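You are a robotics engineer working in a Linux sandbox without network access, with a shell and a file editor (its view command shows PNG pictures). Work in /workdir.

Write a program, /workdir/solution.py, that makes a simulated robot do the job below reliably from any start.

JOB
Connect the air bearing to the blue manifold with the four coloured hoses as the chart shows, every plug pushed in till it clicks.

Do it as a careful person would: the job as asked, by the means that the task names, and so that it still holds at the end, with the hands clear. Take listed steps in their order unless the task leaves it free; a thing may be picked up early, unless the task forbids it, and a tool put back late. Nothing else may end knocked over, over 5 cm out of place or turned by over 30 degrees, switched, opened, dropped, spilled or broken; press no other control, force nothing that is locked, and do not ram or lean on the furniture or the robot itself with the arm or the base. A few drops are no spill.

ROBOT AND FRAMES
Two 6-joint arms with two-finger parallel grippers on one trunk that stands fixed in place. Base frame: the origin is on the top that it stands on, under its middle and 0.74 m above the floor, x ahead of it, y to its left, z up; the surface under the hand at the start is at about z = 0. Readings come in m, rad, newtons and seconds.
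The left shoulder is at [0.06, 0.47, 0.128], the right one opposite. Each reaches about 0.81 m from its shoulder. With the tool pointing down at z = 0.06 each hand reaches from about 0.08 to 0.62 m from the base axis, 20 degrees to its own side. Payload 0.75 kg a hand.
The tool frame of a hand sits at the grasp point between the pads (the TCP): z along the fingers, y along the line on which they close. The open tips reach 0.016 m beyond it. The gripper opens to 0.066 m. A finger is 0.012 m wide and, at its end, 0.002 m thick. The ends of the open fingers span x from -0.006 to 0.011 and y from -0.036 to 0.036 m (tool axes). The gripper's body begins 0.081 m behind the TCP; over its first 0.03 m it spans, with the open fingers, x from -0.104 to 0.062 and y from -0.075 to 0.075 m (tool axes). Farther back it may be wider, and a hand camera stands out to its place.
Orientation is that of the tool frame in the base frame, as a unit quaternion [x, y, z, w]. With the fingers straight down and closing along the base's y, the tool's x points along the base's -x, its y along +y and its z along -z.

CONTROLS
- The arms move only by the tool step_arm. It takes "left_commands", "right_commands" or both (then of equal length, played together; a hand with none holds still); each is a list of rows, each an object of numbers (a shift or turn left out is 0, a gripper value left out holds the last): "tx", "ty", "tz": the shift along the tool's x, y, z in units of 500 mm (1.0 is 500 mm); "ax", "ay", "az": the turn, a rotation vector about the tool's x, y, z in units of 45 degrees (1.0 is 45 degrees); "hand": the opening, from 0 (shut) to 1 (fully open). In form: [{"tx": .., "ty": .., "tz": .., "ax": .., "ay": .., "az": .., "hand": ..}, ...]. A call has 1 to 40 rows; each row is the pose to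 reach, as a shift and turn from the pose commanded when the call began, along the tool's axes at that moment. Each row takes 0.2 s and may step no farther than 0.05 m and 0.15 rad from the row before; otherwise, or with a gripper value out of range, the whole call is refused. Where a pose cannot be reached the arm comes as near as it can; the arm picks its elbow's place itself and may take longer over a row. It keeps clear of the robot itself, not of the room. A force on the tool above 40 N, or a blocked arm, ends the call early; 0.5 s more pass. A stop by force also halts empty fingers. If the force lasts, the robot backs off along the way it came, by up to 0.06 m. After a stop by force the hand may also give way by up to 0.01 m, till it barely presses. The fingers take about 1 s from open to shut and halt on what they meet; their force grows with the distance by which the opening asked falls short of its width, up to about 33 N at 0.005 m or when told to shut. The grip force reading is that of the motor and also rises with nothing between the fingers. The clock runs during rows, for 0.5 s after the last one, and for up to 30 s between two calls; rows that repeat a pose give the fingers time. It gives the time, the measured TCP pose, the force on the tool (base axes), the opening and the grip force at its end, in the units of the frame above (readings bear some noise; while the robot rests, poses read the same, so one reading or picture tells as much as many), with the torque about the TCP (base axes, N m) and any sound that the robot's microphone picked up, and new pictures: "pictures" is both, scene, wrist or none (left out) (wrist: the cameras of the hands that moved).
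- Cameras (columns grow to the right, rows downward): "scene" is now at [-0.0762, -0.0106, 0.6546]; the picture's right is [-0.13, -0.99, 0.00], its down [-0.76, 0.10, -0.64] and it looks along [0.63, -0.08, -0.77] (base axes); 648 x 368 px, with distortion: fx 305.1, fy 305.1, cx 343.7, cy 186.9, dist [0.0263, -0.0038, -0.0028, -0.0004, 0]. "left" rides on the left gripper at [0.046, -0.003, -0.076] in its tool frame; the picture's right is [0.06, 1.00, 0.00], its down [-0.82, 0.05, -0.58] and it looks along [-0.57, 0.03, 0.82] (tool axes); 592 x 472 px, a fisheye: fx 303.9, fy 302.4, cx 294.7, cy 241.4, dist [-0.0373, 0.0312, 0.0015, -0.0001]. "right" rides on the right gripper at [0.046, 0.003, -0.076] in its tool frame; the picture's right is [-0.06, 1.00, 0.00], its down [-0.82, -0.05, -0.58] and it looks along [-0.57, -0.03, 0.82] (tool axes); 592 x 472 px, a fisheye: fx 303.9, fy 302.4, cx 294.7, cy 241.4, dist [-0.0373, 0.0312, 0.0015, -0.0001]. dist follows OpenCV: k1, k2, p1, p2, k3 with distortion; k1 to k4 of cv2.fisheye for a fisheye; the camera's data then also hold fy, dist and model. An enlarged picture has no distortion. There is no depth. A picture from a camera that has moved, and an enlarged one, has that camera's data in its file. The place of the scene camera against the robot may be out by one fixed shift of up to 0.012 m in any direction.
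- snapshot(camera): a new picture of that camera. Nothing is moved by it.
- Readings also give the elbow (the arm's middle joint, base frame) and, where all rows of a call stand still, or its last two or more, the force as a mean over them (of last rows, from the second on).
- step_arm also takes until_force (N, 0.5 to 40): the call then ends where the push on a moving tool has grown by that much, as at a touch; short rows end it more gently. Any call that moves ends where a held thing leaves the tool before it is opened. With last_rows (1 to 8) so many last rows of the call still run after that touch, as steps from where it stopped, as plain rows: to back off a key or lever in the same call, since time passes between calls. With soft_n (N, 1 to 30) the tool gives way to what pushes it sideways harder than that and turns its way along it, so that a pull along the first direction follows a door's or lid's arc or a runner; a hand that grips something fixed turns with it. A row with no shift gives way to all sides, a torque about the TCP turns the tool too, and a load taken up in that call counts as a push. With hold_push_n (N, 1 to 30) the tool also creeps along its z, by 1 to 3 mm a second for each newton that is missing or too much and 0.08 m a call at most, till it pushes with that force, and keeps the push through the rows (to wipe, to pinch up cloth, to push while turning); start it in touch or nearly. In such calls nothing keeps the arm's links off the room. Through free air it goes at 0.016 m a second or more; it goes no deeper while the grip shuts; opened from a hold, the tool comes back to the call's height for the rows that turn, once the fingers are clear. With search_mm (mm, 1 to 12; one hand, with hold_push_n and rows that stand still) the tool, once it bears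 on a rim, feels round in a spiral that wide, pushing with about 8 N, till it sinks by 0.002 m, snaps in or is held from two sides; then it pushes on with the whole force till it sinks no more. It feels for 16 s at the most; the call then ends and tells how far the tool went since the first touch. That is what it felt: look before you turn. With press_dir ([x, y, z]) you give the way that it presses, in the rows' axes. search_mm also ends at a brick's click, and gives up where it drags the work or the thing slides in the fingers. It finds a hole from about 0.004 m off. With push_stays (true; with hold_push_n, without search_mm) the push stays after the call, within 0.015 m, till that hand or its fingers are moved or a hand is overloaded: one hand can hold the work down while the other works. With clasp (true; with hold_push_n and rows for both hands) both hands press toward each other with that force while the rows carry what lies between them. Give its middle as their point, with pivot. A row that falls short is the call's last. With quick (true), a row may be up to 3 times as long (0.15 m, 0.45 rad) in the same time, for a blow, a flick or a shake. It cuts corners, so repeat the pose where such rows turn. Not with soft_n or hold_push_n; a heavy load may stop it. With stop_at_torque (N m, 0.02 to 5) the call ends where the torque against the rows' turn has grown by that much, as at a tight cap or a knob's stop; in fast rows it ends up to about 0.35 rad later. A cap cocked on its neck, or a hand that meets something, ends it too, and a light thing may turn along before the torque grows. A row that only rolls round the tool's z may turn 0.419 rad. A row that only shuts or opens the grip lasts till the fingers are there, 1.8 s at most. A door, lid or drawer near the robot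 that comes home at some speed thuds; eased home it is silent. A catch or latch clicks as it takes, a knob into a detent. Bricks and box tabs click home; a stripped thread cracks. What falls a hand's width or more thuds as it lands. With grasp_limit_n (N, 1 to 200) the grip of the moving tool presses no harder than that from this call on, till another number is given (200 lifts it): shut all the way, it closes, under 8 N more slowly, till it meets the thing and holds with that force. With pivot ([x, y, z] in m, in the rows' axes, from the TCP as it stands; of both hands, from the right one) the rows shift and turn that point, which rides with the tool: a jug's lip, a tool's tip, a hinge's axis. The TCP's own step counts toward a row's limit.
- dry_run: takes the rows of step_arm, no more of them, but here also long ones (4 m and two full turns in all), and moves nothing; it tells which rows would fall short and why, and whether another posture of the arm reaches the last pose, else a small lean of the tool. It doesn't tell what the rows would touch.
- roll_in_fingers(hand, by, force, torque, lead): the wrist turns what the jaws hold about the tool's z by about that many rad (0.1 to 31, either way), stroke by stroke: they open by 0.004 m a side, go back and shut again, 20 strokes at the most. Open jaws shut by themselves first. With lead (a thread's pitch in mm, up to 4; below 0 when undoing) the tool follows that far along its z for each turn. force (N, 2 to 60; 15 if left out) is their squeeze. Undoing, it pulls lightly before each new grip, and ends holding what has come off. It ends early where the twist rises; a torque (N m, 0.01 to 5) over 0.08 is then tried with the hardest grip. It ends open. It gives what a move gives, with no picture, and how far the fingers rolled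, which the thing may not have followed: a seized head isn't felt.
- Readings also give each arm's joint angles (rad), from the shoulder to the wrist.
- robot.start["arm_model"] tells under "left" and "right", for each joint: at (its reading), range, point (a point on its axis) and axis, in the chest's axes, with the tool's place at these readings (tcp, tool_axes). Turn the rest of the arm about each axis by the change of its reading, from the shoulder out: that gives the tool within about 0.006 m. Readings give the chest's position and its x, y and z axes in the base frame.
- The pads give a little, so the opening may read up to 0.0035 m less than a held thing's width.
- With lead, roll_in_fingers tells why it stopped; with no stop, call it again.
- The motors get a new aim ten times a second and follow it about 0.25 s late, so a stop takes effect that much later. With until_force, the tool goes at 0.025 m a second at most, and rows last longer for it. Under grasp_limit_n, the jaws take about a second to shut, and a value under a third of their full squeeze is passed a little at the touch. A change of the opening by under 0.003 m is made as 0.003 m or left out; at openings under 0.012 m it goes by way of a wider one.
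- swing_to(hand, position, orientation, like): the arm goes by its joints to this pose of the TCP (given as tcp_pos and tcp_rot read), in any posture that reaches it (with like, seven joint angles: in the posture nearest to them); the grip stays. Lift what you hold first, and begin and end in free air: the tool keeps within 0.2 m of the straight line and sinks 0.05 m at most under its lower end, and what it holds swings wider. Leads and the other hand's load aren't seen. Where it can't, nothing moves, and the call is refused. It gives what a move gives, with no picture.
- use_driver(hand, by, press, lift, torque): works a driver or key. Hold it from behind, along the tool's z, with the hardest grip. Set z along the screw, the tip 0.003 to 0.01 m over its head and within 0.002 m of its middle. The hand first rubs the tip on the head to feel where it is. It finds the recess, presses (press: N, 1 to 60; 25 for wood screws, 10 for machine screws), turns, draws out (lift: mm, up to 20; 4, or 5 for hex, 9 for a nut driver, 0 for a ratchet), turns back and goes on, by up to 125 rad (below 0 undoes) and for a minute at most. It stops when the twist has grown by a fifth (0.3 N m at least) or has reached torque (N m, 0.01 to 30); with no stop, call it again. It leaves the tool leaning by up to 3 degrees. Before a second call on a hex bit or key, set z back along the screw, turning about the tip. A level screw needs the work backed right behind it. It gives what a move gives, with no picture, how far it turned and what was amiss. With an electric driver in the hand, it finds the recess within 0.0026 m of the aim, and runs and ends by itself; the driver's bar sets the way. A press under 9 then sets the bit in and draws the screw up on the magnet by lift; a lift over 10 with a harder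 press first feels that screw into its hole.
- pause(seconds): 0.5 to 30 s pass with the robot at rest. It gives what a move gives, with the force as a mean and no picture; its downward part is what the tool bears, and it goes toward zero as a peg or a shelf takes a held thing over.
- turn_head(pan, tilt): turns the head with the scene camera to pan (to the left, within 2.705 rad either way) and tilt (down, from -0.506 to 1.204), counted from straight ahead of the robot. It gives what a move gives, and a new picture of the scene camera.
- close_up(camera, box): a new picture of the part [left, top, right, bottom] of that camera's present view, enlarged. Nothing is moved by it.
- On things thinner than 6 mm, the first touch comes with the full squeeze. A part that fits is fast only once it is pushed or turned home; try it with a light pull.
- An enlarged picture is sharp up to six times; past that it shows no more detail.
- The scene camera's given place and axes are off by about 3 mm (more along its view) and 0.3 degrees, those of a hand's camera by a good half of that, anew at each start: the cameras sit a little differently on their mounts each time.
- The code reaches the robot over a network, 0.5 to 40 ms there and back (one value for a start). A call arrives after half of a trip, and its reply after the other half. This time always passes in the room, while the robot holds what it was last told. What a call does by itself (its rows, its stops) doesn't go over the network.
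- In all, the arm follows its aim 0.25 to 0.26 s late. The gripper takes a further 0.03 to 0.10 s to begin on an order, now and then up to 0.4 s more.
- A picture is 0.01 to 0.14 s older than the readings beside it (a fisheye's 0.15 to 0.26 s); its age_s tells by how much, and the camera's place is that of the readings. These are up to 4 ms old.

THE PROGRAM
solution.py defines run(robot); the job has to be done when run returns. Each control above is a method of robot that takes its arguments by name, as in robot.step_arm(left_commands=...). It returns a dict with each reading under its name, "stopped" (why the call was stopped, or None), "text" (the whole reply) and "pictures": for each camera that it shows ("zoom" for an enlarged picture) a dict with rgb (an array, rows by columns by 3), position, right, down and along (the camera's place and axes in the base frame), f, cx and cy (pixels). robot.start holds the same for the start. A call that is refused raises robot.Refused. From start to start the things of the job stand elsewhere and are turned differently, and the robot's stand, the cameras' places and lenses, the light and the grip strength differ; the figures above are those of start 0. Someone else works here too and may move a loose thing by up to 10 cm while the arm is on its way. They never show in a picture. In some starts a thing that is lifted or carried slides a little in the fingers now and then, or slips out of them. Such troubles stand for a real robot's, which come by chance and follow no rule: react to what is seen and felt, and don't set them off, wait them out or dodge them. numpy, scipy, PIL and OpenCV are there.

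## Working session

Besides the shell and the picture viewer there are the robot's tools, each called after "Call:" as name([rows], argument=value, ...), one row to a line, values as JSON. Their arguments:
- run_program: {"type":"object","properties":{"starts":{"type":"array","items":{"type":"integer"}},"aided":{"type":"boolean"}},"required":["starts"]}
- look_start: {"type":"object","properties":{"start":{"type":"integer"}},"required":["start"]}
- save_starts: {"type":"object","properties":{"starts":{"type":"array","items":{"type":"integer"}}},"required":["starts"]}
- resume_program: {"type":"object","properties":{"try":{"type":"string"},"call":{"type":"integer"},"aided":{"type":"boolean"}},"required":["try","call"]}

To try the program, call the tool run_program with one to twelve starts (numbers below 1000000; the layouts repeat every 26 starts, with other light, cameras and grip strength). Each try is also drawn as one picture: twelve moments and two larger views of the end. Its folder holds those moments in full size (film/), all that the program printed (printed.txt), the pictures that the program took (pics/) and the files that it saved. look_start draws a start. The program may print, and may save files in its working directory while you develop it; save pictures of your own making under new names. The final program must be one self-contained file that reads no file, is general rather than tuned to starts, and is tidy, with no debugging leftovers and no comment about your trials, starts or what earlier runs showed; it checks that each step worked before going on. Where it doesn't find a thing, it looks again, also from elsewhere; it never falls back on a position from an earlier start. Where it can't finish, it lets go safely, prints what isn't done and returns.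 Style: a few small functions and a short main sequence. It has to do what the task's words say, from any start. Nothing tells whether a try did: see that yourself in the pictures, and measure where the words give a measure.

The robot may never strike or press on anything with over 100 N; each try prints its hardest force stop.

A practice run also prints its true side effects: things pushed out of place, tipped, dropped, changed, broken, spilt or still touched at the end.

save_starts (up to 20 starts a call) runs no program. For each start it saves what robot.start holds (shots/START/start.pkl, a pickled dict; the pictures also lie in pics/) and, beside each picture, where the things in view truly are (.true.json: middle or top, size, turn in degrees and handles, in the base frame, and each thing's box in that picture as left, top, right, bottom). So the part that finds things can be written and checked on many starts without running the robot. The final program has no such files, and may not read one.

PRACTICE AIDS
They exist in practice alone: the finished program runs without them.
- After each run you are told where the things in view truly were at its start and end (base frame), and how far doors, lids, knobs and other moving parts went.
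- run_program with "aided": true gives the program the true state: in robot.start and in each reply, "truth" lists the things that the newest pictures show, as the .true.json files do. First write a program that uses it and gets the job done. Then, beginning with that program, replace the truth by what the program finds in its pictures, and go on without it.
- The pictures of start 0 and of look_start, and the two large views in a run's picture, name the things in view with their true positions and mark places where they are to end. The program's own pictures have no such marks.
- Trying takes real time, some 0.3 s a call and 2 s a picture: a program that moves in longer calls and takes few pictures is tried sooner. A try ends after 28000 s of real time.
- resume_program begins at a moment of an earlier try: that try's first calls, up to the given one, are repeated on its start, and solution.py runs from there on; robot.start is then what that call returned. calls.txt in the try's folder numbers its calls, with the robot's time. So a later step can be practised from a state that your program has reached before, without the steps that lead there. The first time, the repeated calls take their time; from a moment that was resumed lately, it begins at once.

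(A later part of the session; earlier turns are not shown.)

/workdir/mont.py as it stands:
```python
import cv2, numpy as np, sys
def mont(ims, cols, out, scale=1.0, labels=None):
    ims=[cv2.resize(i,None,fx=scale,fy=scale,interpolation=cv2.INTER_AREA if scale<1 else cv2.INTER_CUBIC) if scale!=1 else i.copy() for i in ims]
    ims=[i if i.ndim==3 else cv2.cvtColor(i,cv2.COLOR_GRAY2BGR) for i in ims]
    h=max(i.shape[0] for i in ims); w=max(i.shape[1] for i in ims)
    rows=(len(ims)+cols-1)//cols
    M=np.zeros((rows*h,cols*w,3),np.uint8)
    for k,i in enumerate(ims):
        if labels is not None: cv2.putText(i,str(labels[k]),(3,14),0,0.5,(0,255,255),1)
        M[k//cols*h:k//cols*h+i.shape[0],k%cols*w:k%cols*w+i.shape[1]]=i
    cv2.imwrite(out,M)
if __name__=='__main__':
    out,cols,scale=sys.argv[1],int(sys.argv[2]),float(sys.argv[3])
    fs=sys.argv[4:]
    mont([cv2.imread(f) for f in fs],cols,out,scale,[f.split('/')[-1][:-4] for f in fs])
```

```bash
cd /workdir && cat src/d_chart.py plog.py pic.py lv.py mk.sh; ls runs | tail -20; ls runs/028_start3 runs/028_start3/pics | head -40; nproc; free -g
```

```text
# ---------------------------------------------------------------- chart

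def find_bar(view, colour):
    """The left and right ends of the chart's bar of one colour, in pixels."""
    smooth = blur(view.rgb, 0.7)
    mask = morph((tint(smooth, colour) > 0.17 * smooth.max(2) + 3).astype(np.uint8), cv2.MORPH_CLOSE, 9)
    bars = []
    for contour in cv2.findContours(mask, cv2.RETR_EXTERNAL, cv2.CHAIN_APPROX_NONE)[0]:
        corners = cv2.boxPoints(cv2.minAreaRect(contour))
        left, right = corners[np.argsort(corners[:, 0])].reshape(2, 2, 2)
        width, height = np.linalg.norm(right.mean(0) - left.mean(0)), np.linalg.norm(left[0] - left[1])
        if max(3 * height, 60) < width < 7 * height and cv2.contourArea(contour) > 0.6 * width * height:
            bars.append((width, [left.mean(0), right.mean(0)]))
    if not bars:
        raise Setback(f"the chart's {colour} row is not in view")
    return max(bars, key=lambda bar: bar[0])[1]


def lettering(patch):
    """The dark writing on a light patch, cropped and scaled so that equal words correlate."""
    grey = patch.mean(2)
    light, dark = np.percentile(grey, [85, 1])
    _, labels, boxes, _ = cv2.connectedComponentsWithStats((grey < 0.55 * light + 0.45 * dark).astype(np.uint8))
    letter = (boxes[:, 1] > 0) & (boxes[:, 1] + boxes[:, 3] < len(grey)) & (boxes[:, 3] > 0.25 * len(grey))
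    letter &= (boxes[:, 0] > 0) & (boxes[:, 0] + boxes[:, 2] < grey.shape[1])
    ink = letter[labels] & (labels > 0)
    x, y, width, height = cv2.boundingRect(ink.astype(np.uint8))
    if not width:
        return np.zeros(48 * 12)
    word = blur(cv2.resize(grey[y:y + height, x:x + width], (48, 12), interpolation=cv2.INTER_AREA), 0.7)
    return unit(word.ravel() - word.mean())


def read_chart(chart, bars, blocks, sockets):
    """For each hose colour, the outlet and the inlet whose labels match the words in its row of the chart."""
    top, bottom = bars[np.argsort(bars[:, 0, 1])[[0, -1]]]
    columns = []
    for end, (first, last), (offset, width) in ((0, (-0.42, -0.02), (0.023, 0.02)), (1, (0.02, 0.92), (-0.037, 0.05))):
        v, u = np.mgrid[-0.5:0.5:0.02, first:last:0.006][..., None]
        words = [lettering(sample(chart.rgb, bar[end] + u * (bar[1] - bar[0]) + v * (bottom - top)[end] / 3)) for bar in bars]
        labels = [lettering(blocks.flatten(Pose(socket + offset * heading(90), axes(-UP, heading(-90))), (width, 0.021), 0.0003)[0])
                  for socket in sockets[end]]
        likeness = np.array(words) @ np.array(labels).T
        rows, matches = linear_sum_assignment(-likeness)
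        if np.median(likeness[rows, matches]) < 0.5:
            raise Setback("the chart and the labels cannot be read")
        columns.append(matches.tolist())
    return dict(zip(COLOURS, zip(*columns)))
import sys,re,glob,os
def folder(a): return a if a.startswith('runs/') else 'runs/'+a
def nums(s): return [float(x) for x in re.findall(r'-?\d+\.?\d*(?:e-?\d+)?',s)]
def show(d,only=None):
    L=open(folder(d)+'/log.txt').read().split('\n'); out=[]; cur=None; col=None; t=''
    for l in L:
        m=re.match(r't=(\S+)',l)
        if m: t=m[1]; continue
        if l.startswith('====='): col=l.split()[1]; cur=None; out.append(f'\n{l} t={t}') if not only or col in only else 0; continue
        if only and col not in only: continue
        w=l.split()
        if not w or w[0] in ('fit_plug','grip','loose_plugs','survey'): continue
        if w[0]=='look':
            n=nums(l)
            if cur!=w[1]: out.append(f'\n {w[1][0]} t={t} E({n[7]:.0f},{n[8]:.0f},{n[9]:.0f}):'); cur=w[1]
            out.append(f' ({n[0]:.0f},{n[1]:.0f},{n[2]:.0f}|{n[3]:.0f},{n[4]:.0f}|{n[5]*10:.0f},{n[6]*10:.0f})'); continue
        if w[0]=='press': n=nums(l); out.append(f' F{n[4]:.0f}'); continue
        if w[0]=='held_plug':
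            n=nums(l); 
            if cur!='h': out.append('\n held:'); cur='h'
            out.append(f' {w[1][0]}[L{n[6]:.0f} a{n[7]:.0f} r{n[4]*57:.0f} z{n[2]:.0f}{"" if w[-1]=="True" else " NO"}]'); continue
        if 'snap' in l and 'stopped' not in l: out.append(' SNAP'); continue
        cur=None; out.append(f'\nt={t} '+re.sub(r'\s+',' ',l)[:170])
    print(''.join(out))
show(sys.argv[1],sys.argv[2:])
import glob,re,sys,os,cv2,numpy as np,json
def calls(d): return [(int(l.split()[0]),float(l.split()[1]),l.split()[3]) for l in open(f'runs/{d}/calls.txt') if l[0].isdigit()]
def pics(d):
    "pictures with sim time"
    c=[x for x in calls(d) if x[2] in('snapshot','close_up','turn_head')]
    f=[x for x in sorted(glob.glob(f'runs/{d}/pics/*.png'),key=lambda x:int(os.path.basename(x).split('_')[0])) if not os.path.basename(x).startswith('000')]
    assert len(c)==len(f),(len(c),len(f))
    return [(a[1],b) for a,b in zip(c,f)]
def before(d,t,k=1,kind=''):
    return [f for tt,f in pics(d) if tt<=t+0.5 and re.search(kind,f)][-k:]
def show(fs,cols,scale,gain=1.4,out='tmp/m.png'):
    from mont import mont
    mont([np.clip(cv2.imread(f)*gain,0,255).astype(np.uint8) for f in fs],cols,out,scale,[f.split('/')[1][4:]+' '+f.split('/')[-1][:-4] for f in fs])
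import json, glob, sys, time
for f in sorted(glob.glob('/workdir/src/*.py')): exec(open(f).read())
from mont import mont
np.set_printoptions(precision=4, suppress=True, linewidth=200)
def loadpic(f):
    p=json.load(open(f.replace('.png','.json')))
    p={k:(np.array(v) if isinstance(v,list) else v) for k,v in p.items()}
    p['rgb']=cv2.imread(f)[:,:,::-1].copy(); return p
def load(f): return View(loadpic(f))
def bgr(v,gain=1.0): return np.clip(v.rgb[:,:,::-1]*gain,0,255).astype(np.uint8).copy()
def dots(im,uv,col=(0,255,0)):
    for u in np.asarray(uv).reshape(-1,2):
        if np.isfinite(u).all() and abs(u).max()<5000: cv2.circle(im,tuple(int(round(k*16)) for k in u),12,col,-1,cv2.LINE_AA,4)
def drawplug(im,v,pose,col=(0,255,0)):
    for pr in (BODY,STEM): dots(im,v.project(pose(silhouette(v,pose,pr,50)[0])),col)
def drawrings(im,v,T,S,col=(255,0,255)):
    for r in (RING_INNER,RING_OUTER): dots(im,v.project(T(S[:,None]+circle(r,20))),col)
#!/bin/bash
cd /workdir && cat src/*.py exp/dbg.py "$@" > solution.py && python3 -c "import ast;ast.parse(open('solution.py').read())"
020_start3
021_start3
022_start3
023_start2
023_start3
024_start2
024_start3
024_start4
024_start6
025_start2
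026_start2
027_start2
028_start0
028_start1
028_start2
028_start3
028_start4
028_start5
028_start6
028_start7
runs/028_start3:
calls.txt
film
film.png
log.txt
pics
printed.txt
solution.py

runs/028_start3/pics:
000_left.json
000_left.png
000_right.json
000_right.png
000_scene.json
000_scene.png
002_scene.json
002_scene.png
003_zoom.json
003_zoom.png
004_zoom.json
004_zoom.png
005_zoom.json
005_zoom.png
006_zoom.json
006_zoom.png
010_left.json
010_left.png
012_left.json
012_left.png
014_left.json
014_left.png
025_zoom.json
025_zoom.png
028_right.json
028_right.png
029_zoom.json
029_zoom.png
033_right.json
033_right.png
2
               total        used        free      shared  buff/cache   available
Mem:               3           0           3           0           0           3
Swap:              0           0           0
```

```bash
cd /workdir && for s in 0 1 2 3 4 5 6 7; do echo "######## $s"; python3 plog.py 028_start$s | cut -c1-700; done | head -150
```

```text
######## 0

===== red t=2.7
 held: l[L93 a-0 r-0 z8 NO] l[L94 a-1 r-0 z8 NO] r[L51 a7 r3 z2] r[L51 a7 r3 z2] l[L49 a9 r3 z5] r[L51 a8 r3 z1]
 l t=53.6 E(-2,1,-0): (0,-7,16|-0,1|5,4) (-1,-1,10|-0,-0|4,2) (-1,-1,6|-0,-2|6,2) (0,-2,-3|-1,-1|6,2) F4 (-0,-2,-4|-1,0|6,2) F7 (0,-2,-6|-2,3|6,2) F5 (-0,-1,-8|-0,2|6,2)
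 r t=62.9 E(-3,-2,3): (-7,-5,10|4,-2|8,5) (-2,-3,5|0,-1|8,5) (-2,1,6|-0,0|8,5) (-0,-1,-3|-0,-1|8,4) F5 (-0,-1,-4|0,-1|8,4) F7 (-0,-1,-5|-0,-0|8,4) F8 (-0,-1,-5|0,0|7,3) F10 (-0,-1,-6|0,-0|7,4) F10 (-0,-1,-9|0,0|7,3)
 l t=78.5 E(-1,1,0): (0,-0,-10|0,1|5,2) F7 (-0,-1,-10|-0,-2|6,2) F8 (-0,0,-11|-0,0|5,2) F15 (0,-1,-12|0,1|6,2) F18 (0,-1,-12|0,1|6,2) F20 (0,-1,-12|0,0|6,2) SNAP F18 F-0
 r t=88.3 E(-3,-3,3): (-0,-1,-9|0,0|8,2) F12 (-0,-1,-9|0,1|7,2) F13 (-0,0,-10|0,2|7,2) F15 (0,0,-11|1,2|8,2) F18 (-0,0,-12|0,0|7,2) SNAP F17 F1
===== yellow t=104.5
t=116.6  >> step_arm ['stopped in row 1 (right hand): the force on the tool passed its limit at 50 N (the readings are from after the stop); the commanded pose is now the measure
t=116.6 Starting over: the fingers missed the yellow plug.
===== yellow t=126.1
 held: r[L92 a-3 r1 z10 NO] l[L50 a8 r4 z4] r[L91 a-4 r0 z10 NO] l[L51 a8 r3 z4] l[L50 a9 r2 z3] r[L49 a7 r6 z4]
 l t=179.8 E(-2,1,0): (-2,-9,14|-1,2|5,3) (2,-0,8|0,0|4,2) (-0,1,7|-0,0|5,2) (-0,-2,-3|-0,-3|6,2) F3 (-0,-1,-5|-0,-1|6,2) F6 (-0,-1,-6|0,-1|5,2) F4 (-0,-1,-8|0,0|5,2)
 r t=190.2 E(-2,-2,4): (-6,-7,13|4,-1|8,4) (-3,-4,5|-0,-2|8,4) (-1,0,6|-0,1|8,4) (0,-0,-3|1,-1|8,4) F6 (0,-0,-4|1,-1|8,4) F7 (-0,-0,-5|1,-1|8,4) F9 (-0,-0,-6|-0,0|8,3) F9 (-0,-0,-9|-0,1|8,3)
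 l t=205.5 E(-2,1,0): (-0,-0,-10|0,2|4,1) F8 (-0,-1,-10|0,-1|5,2) F12 (-0,-1,-11|-0,-0|4,2) F14 (0,-1,-11|-1,2|4,1) F17 (-0,-1,-12|-0,0|5,2) F20 (-0,-1,-12|0,-0|5,2) SNAP F18 F-1
 r t=215.2 E(-3,-3,3): (-0,-0,-9|-0,2|8,2) F9 (-0,-0,-10|0,1|8,2) F13 (-0,0,-11|0,2|8,2) SNAP F8 F2
===== blue t=228.0
 held: l[L96 a0 r0 z8 NO]
t=255.6 Trying again: the blue plug is not where it was expected.
 held: l[L95 a-0 r-0 z9 NO]
t=257.8 Trying again: the blue plug is not where it was expected.
 held: l[L93 a-1 r-0 z9 NO]
t=260.1 Trying again: the blue plug is not where it was expected.
 held: l[L100 a1 r-0 z6 NO]
t=262.4 Trying again: the blue plug is not where it was expected.
 held: l[L95 a-0 r-0 z9 NO]
t=264.7 Trying again: the blue plug is not where it was expected.
 held: l[L92 a-0 r-0 z9 NO]
t=267.1 Trying again: the blue plug is not where it was expected.
t=267.1 Starting over: the blue hose does not go in.
===== blue t=280.2
 held: l[L94 a-1 r0 z8 NO]
t=299.8 Trying again: the blue plug is not where it was expected.
 held: l[L92 a-2 r-0 z9 NO]
t=302.0 Trying again: the blue plug is not where it was expected.
 held: l[L93 a-1 r-0 z8 NO]
t=304.3 Trying again: the blue plug is not where it was expected.
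 held: l[L91 a-1 r-0 z9 NO]
t=306.6 Trying again: the blue plug is not where it was expected.
 held: l[L92 a-1 r-1 z9 NO]
t=308.8 Trying again: the blue plug is not where it was expected.
 held: l[L91 a-1 r-0 z9 NO]
t=311.0 Trying again: the blue plug is not where it was expected.
t=311.0 Starting over: the blue hose does not go in.
===== blue t=323.4
 held: l[L91 a-1 r0 z10 NO] l[L93 a-1 r-0 z9 NO] r[L49 a6 r6 z5] r[L49 a6 r5 z4] l[L50 a10 r4 z5] r[L49 a7 r5 z4]
 l t=372.8 E(-2,1,0): (-2,-9,15|-1,1|5,3) (-2,-0,7|-0,0|4,2) (-1,-0,6|-0,0|4,2) (0,-2,-3|-0,-4|6,2) F3 (-0,-1,-5|-1,-1|6,2) F7 (-0,-2,-5|-1,-1|5,1) F6 (-0,-1,-7|-1,2|6,1) F8 (0,-1,-10|-0,2|5,1)
 r t=384.3 E(-2,-2,4): (-5,-8,13|3,-5|8,4) (-3,-1,4|-1,2|8,1) (1,-0,8|0,-0|8,4) (-1,-1,-2|0,-1|8,3) F6 (-0,-1,-4|0,-1|8,3) F7 (-0,-1,-4|0,-0|8,3) F9 (-0,-1,-5|0,1|7,3) F7 (-0,-1,-8|0,2|8,3) F11 (-0,-0,-9|0,3|8,2)
 l t=398.2 E(-1,1,0): (-0,0,-9|-1,3|5,1) F8 (-0,-1,-10|-0,-0|5,1) F11 (0,-1,-11|0,-0|5,1) F14 (0,-1,-12|0,-1|6,1) F17 (0,-2,-12|-1,0|6,1) SNAP F15 F-0
 r t=406.3 E(-3,-3,3): (0,0,-9|0,2|8,2) F10 (-0,1,-11|0,4|8,2) F15 (-0,1,-11|0,1|8,1) F18 (-0,1,-12|-0,1|8,2) F20 (-0,1,-12|-0,1|8,2) F21 (-0,0,-12|1,-1|8,2) F22 (-0,0,-12|1,-0|8,2) SNAP F19 F0
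===== green t=425.9
 held: r[L95 a-2 r0 z10 NO] l[L50 a7 r5 z3] r[L94 a-2 r0 z11 NO] l[L50 a7 r5 z4] l[L50 a8 r4 z2] r[L49 a6 r5 z5]
 l t=479.5 E(-2,1,-0): (-2,-8,16|-0,2|5,2) (0,-1,10|-0,-0|4,2) (-0,-1,6|-0,-2|5,2) (1,-0,1|-0,-1|6,1) F2 (1,0,-1|-0,-2|6,1) F3 (-0,-1,-3|0,-0|6,1) F7 (-0,-2,-3|0,-1|6,1) F7 (0,-2,-5|0,-2|6,1) F6 (-0,-1,-10|-1,-1|6,1)
 r t=497.5 E(-2,-2,4): (-8,-7,12|4,-2|8,3) (-3,-4,7|-0,1|8,2) (0,0,7|0,-1|8,3) (-0,-0,-3|0,-0|8,2) F6 (-0,-1,-3|0,-1|8,2) F9 (-0,-0,-5|0,0|8,2) F9 (-0,-0,-5|0,0|8,2) F8 (-0,-0,-9|-0,1|8,1)
 l t=511.2 E(-2,2,-0): (-0,-0,-10|-2,0|5,1) F8 (-0,-0,-11|-1,2|6,1) F13 (0,2,-11|0,4|5,1) F15 (0,-1,-12|1,-3|5,1) SNAP F11 F-3
 r t=518.1 E(-3,-3,3): (-0,0,-9|-0,2|9,1) F9 (0,0,-10|0,2|8,2) F11 (-0,0,-11|0,2|8,1) F15 (-0,0,-12|0,0|8,2) F19 (-0,0,-12|0,-1|8,1) F21 (-0,0,-12|1,-2|8,1) SNAP F18 F0
######## 1

===== red t=2.5
t=19.7  >> step_arm ['left hand out of reach, approached as far as the arm can: row 4 (row 4: joint 6 at its end (1 is at the shoulder); short by 0.018 m and 0.0 rad)']
 held: l[L92 a-1 r1 z10 NO] l[L92 a-1 r1 z10 NO] r[L49 a5 r-3 z4] r[L49 a5 r-3 z4] l[L49 a4 r-4 z4] r[L48 a5 r-2 z3]
 l t=57.4 E(-2,4,-4): (-2,10,15|4,1|6,3) (-6,1,6|-0,1|6,3) (1,-0,6|-0,0|6,3) (-0,-0,-4|0,-0|7,3) F8 (0,-1,-4|0,-1|7,3) F6 (-0,-1,-5|0,-0|6,3) F4 (-0,-1,-9|0,0|7,2)
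 r t=68.4 E(3,1,4): (10,6,23|2,-2|7,6) (-1,3,9|0,0|7,5) (0,-1,6|0,0|8,6) (0,-2,-3|0,-2|7,3) F5 (-0,-1,-4|0,-1|8,3) F6 (-0,-2,-4|0,-0|7,3) F9 (-0,-2,-5|-0,-1|7,3) F10 (-0,-1,-6|0,1|8,3) F8 (-0,-1,-9|0,1|7,2)
 l t=87.0 E(-2,4,-4): (-0,-1,-10|0,-1|7,2) F7 (-0,-1,-10|0,0|7,2) F12 (-0,-1,-11|0,-0|7,2) F14 (0,-0,-12|1,1|7,2) F18 (-0,-1,-12|0,-0|6,2) F21 (0,-0,-12|1,2|7,2) SNAP F17 F1
 r t=96.7 E(2,2,4): (0,-1,-9|0,1|7,2) F12 (0,-1,-9|-0,1|7,2) F14 (0,-0,-10|-0,2|7,2) F14 (0,0,-11|0,2|8,2) SNAP F14 F2
===== yellow t=111.0
 held: r[L86 a1 r1 z9 NO] l[L49 a6 r-5 z6] r[L88 a1 r1 z8 NO] l[L49 a6 r-4 z6]
t=157.3 Trying again: the fingers missed the yellow plug.
 held: l[L49 a6 r-3 z5] l[L49 a7 r-3 z5] r[L48 a6 r-2 z5]
 l t=183.9 E(-2,4,-4): (-2,9,13|3,3|6,3) (-6,0,5|-0,-0|6,2) (-0,-1,7|-0,0|5,3) (-0,-1,-3|0,-4|6,2) F3 (-0,-0,-4|0,0|7,2) F7 (-0,-1,-5|1,0|7,2) F8 (-0,-1,-6|0,-0|7,2) F6 (-0,-0,-9|0,1|6,2)
 r t=195.3 E(2,2,3): (12,4,23|3,1|6,5) (3,2,11|1,1|7,5) (-1,2,6|-0,0|7,4) (0,0,-3|-0,0|7,3) F7 (0,-0,-4|0,-0|7,3) F9 (0,0,-5|0,1|7,3) F5 (0,1,-9|0,1|7,3)
 l t=204.4 E(-2,4,-4): (-0,-0,-10|0,0|6,2) F9 (-0,-0,-10|0,0|5,2) F13 (-0,-1,-11|0,-2|6,2) F15 (-0,-0,-12|-0,0|6,2) F18 (0,0,-12|1,3|6,2) F20 (-0,-1,-12|1,0|6,2) SNAP F18 F-1
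 r t=213.9 E(2,2,3): (-0,0,-10|-0,1|6,2) F7 (0,1,-10|0,1|7,2) F11 (-0,1,-11|-0,1|8,2) F16 (-0,0,-12|-0,-0|6,2) F19 (0,1,-12|-0,0|7,2) F22 (0,0,-12|-0,-1|7,2) SNAP F19 F-1
===== blue t=231.1
 held: l[L96 a-2 r-1 z9 NO] l[L96 a-3 r-0 z9 NO] r[L51 a4 r-5 z4] r[L51 a5 r-5 z4] l[L48 a7 r-6 z4] r[L50 a5 r-5 z3]
 l t=281.2 E(-2,4,-4): (-6,8,14|4,1|6,2) (-3,3,5|-0,2|6,2) (0,-2,7|-0,-1|6,2) (0,-1,-3|-0,-2|6,1) F4 (-0,-1,-6|-0,-1|7,2) F4 (-0,-2,-7|-0,-3|6,1) F6 (-1,-3,-11|-2,-1|6,1)
 r t=295.0 E(3,1,4): (10,6,24|-1,0|7,5) (1,-2,5|-0,-0|7,4) (0,-1,3|-0,-1|7,4) (0,-2,-3|-0,-3|7,3) F8 (0,-2,-3|0,-1|7,2) F8 (-0,-2,-5|0,-0|8,2) F9 (-0,-2,-5|0,0|8,2) F7 (-1,-9,-8|-0,-4|4,2)
t=308.8 Trying again: the blue plug does not enter its socket.
t=308.8  >> step_arm ['stopped in row 4 (right hand): the force on the tool passed its limit at 40 N (the readings are from after the stop); the commanded pose is now the measure
t=308.8 Starting over: a move was stopped (stopped in row 4 (right hand): the force on the tool passed its limit at 40 N (the readings are from after the stop); the commanded pos
t=308.8  >> step_arm ['stopped in row 4 (right hand): the force on the tool passed its limit at 40 N (the readings are from after the stop); the commanded pose is now the measure
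t=308.8 Giving up: a move was stopped (stopped in row 4 (right hand): the force on the tool passed its limit at 40 N (the readings are from after the stop); the commanded pose is
t=308.8 Not connected: blue, green
######## 2

===== red t=1.9
 held: l[L93 a-0 r-1 z8 NO]
t=39.0 Trying again: the fingers missed the red plug.
 held: l[L95 a0 r-0 z7 NO]
t=50.8 Trying again: the fingers missed the red plug.
 held: l[L95 a0 r-0 z7 NO]
t=63.6 Trying again: the fingers missed the red plug.
 held: l[L95 a0 r-0 z8 NO]
t=76.2 Trying again: the fingers missed the red plug.
 held: l[L95 a1 r0 z8 NO]
t=88.8 Trying again: the fingers missed the red plug.
 held: l[L96 a1 r0 z7 NO]
t=101.4 Trying again: the fingers missed the red plug.
t=105.3 Starting over: the red hose does not go in.
===== red t=117.4
 held: l[L78 a-1 r-0 z9 NO]
t=141.0 Trying again: the red plug is not where it was expected.
 held: l[L82 a-1 r-0 z9 NO] l[L83 a-1 r-0 z9 NO] r[L50 a10 r-6 z5] r[L50 a10 r-6 z5]
t=154.8 Trying again: the red plug is not where it was expected.
 held: r[L49 a10 r-6 z5]
t=157.1 Trying again: the red plug is not where it was expected.
 held: r[L49 a10 r-6 z4]
t=159.5 Trying again: the red plug is not where it was expected.
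 held: r[L49 a10 r-6 z5]
t=161.8 Trying again: the red plug is not where it was expected.
 held: r[L49 a10 r-6 z4]
t=164.2 Trying again: the red plug is not where it was expected.
t=164.2 Starting over: the red hose does not go in.
===== red t=176.4
 held: r[L98 a3 r-1 z6 NO] l[L50 a5 r5 z4] r[L99 a3 r-1 z6 NO] l[L50 a6 r5 z4]
t=210.7 Trying again: the red plug is not where it was expected.
 held: l[L50 a5 r5 z4]
t=213.0 Trying again: the red plug is not where it was expected.
 held: l[L50 a5 r5 z4]
t=215.3 Trying again: the red plug is not where it was expected.
 held: l[L50 a5 r5 z4]
t=217.6 Trying again: the red plug is not where it was expected.
 held: l[L50 a5 r4 z4]
t=219.9 Trying again: the red plug is not where it was expected.
 held: l[L50 a5 r4 z4]
t=222.3 Trying again: the red plug is not where it was expected.
t=222.3 Starting over: the red hose does not go in.
===== red t=234.7
t=242.4  >> step_arm ['stopped in row 3 (left hand): the force on the tool passed its limit at 41 N (the readings are from after the stop); the commanded pose is now the measured
t=242.4 Starting over: a move was stopped (stopped in row 3 (left hand): the force on the tool passed its limit at 41 N (the readings are from after the stop); the commanded pose
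===== red t=248.4
 held: l[L71 a-1 r1 z9 NO]
t=275.6 Trying again: the fingers missed the red plug.
 held: l[L76 a-0 r1 z9 NO]
t=284.3 Trying again: the red plug is not where it was expected.
 held: l[L78 a-1 r0 z9 NO]
t=288.8 Trying again: the red plug is not where it was expected.
 held: l[L76 a-0 r0 z9 NO] l[L75 a-0 r0 z9 NO] r[L51 a8 r8 z22 NO] r[L51 a7 r7 z22 NO]
t=305.1  >> step_arm ['left hand out of reach, approached as far as the arm can: row 8 (row 8: joint 6 at its end (1 is at the shoulder); short by 0.016 m and 0.122 rad)']
t=308.5  >> step_arm ['left hand out of reach, approached as far as the arm can: row 1 (row 1: joint 6 at its end (1 is at the shoulder); short by 0.02 m and 0.052 rad)']
t=309.4  >> step_arm ['left hand out of reach, approached as far as the arm can: row 1 (row 1: joint 6 at its end (1 is at the shoulder); short by 0.022 m and 0.052 rad)']
t=310.2  >> step_arm ['left hand out of reach, approached as far as the arm can: row 1 (row 1: joint 6 at its end (1 is at the shoulder); short by 0.022 m and 0.052 rad)']
t=311.1  >> step_arm ['left hand out of reach, approached as far as the arm can: row 1 (row 1: joint 6 at its end (1 is at the shoulder); short by 0.021 m and 0.052 rad)']
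t=312.0 Trying again: the fingers missed the red plug.
 held: r[L51 a8 r7 z22 NO]
t=317.2  >> step_arm ['left hand out of reach, approached as far as the arm can: row 8 (row 8: joint 6 at its end (1 is at the shoulder); short by 0.015 m and 0.122 rad)']
t=320.6  >> step_arm ['left hand out of reach, approached as far as the arm can: row 1 (row 1: joint 6 at its end (1 is at the shoulder); short by 0.02 m and 0.052 rad)']
t=321.5  >> step_arm ['left hand out of reach, approached as far as the arm can: row 1 (row 1: joint 6 at its end (1 is at the shoulder); short by 0.023 m and 0.035 rad)']
t=322.4  >> step_arm ['left hand out of reach, approached as far as the arm can: row 1 (row 1: joint 6 at its end (1 is at the shoulder); short by 0.022 m and 0.035 rad)']
```

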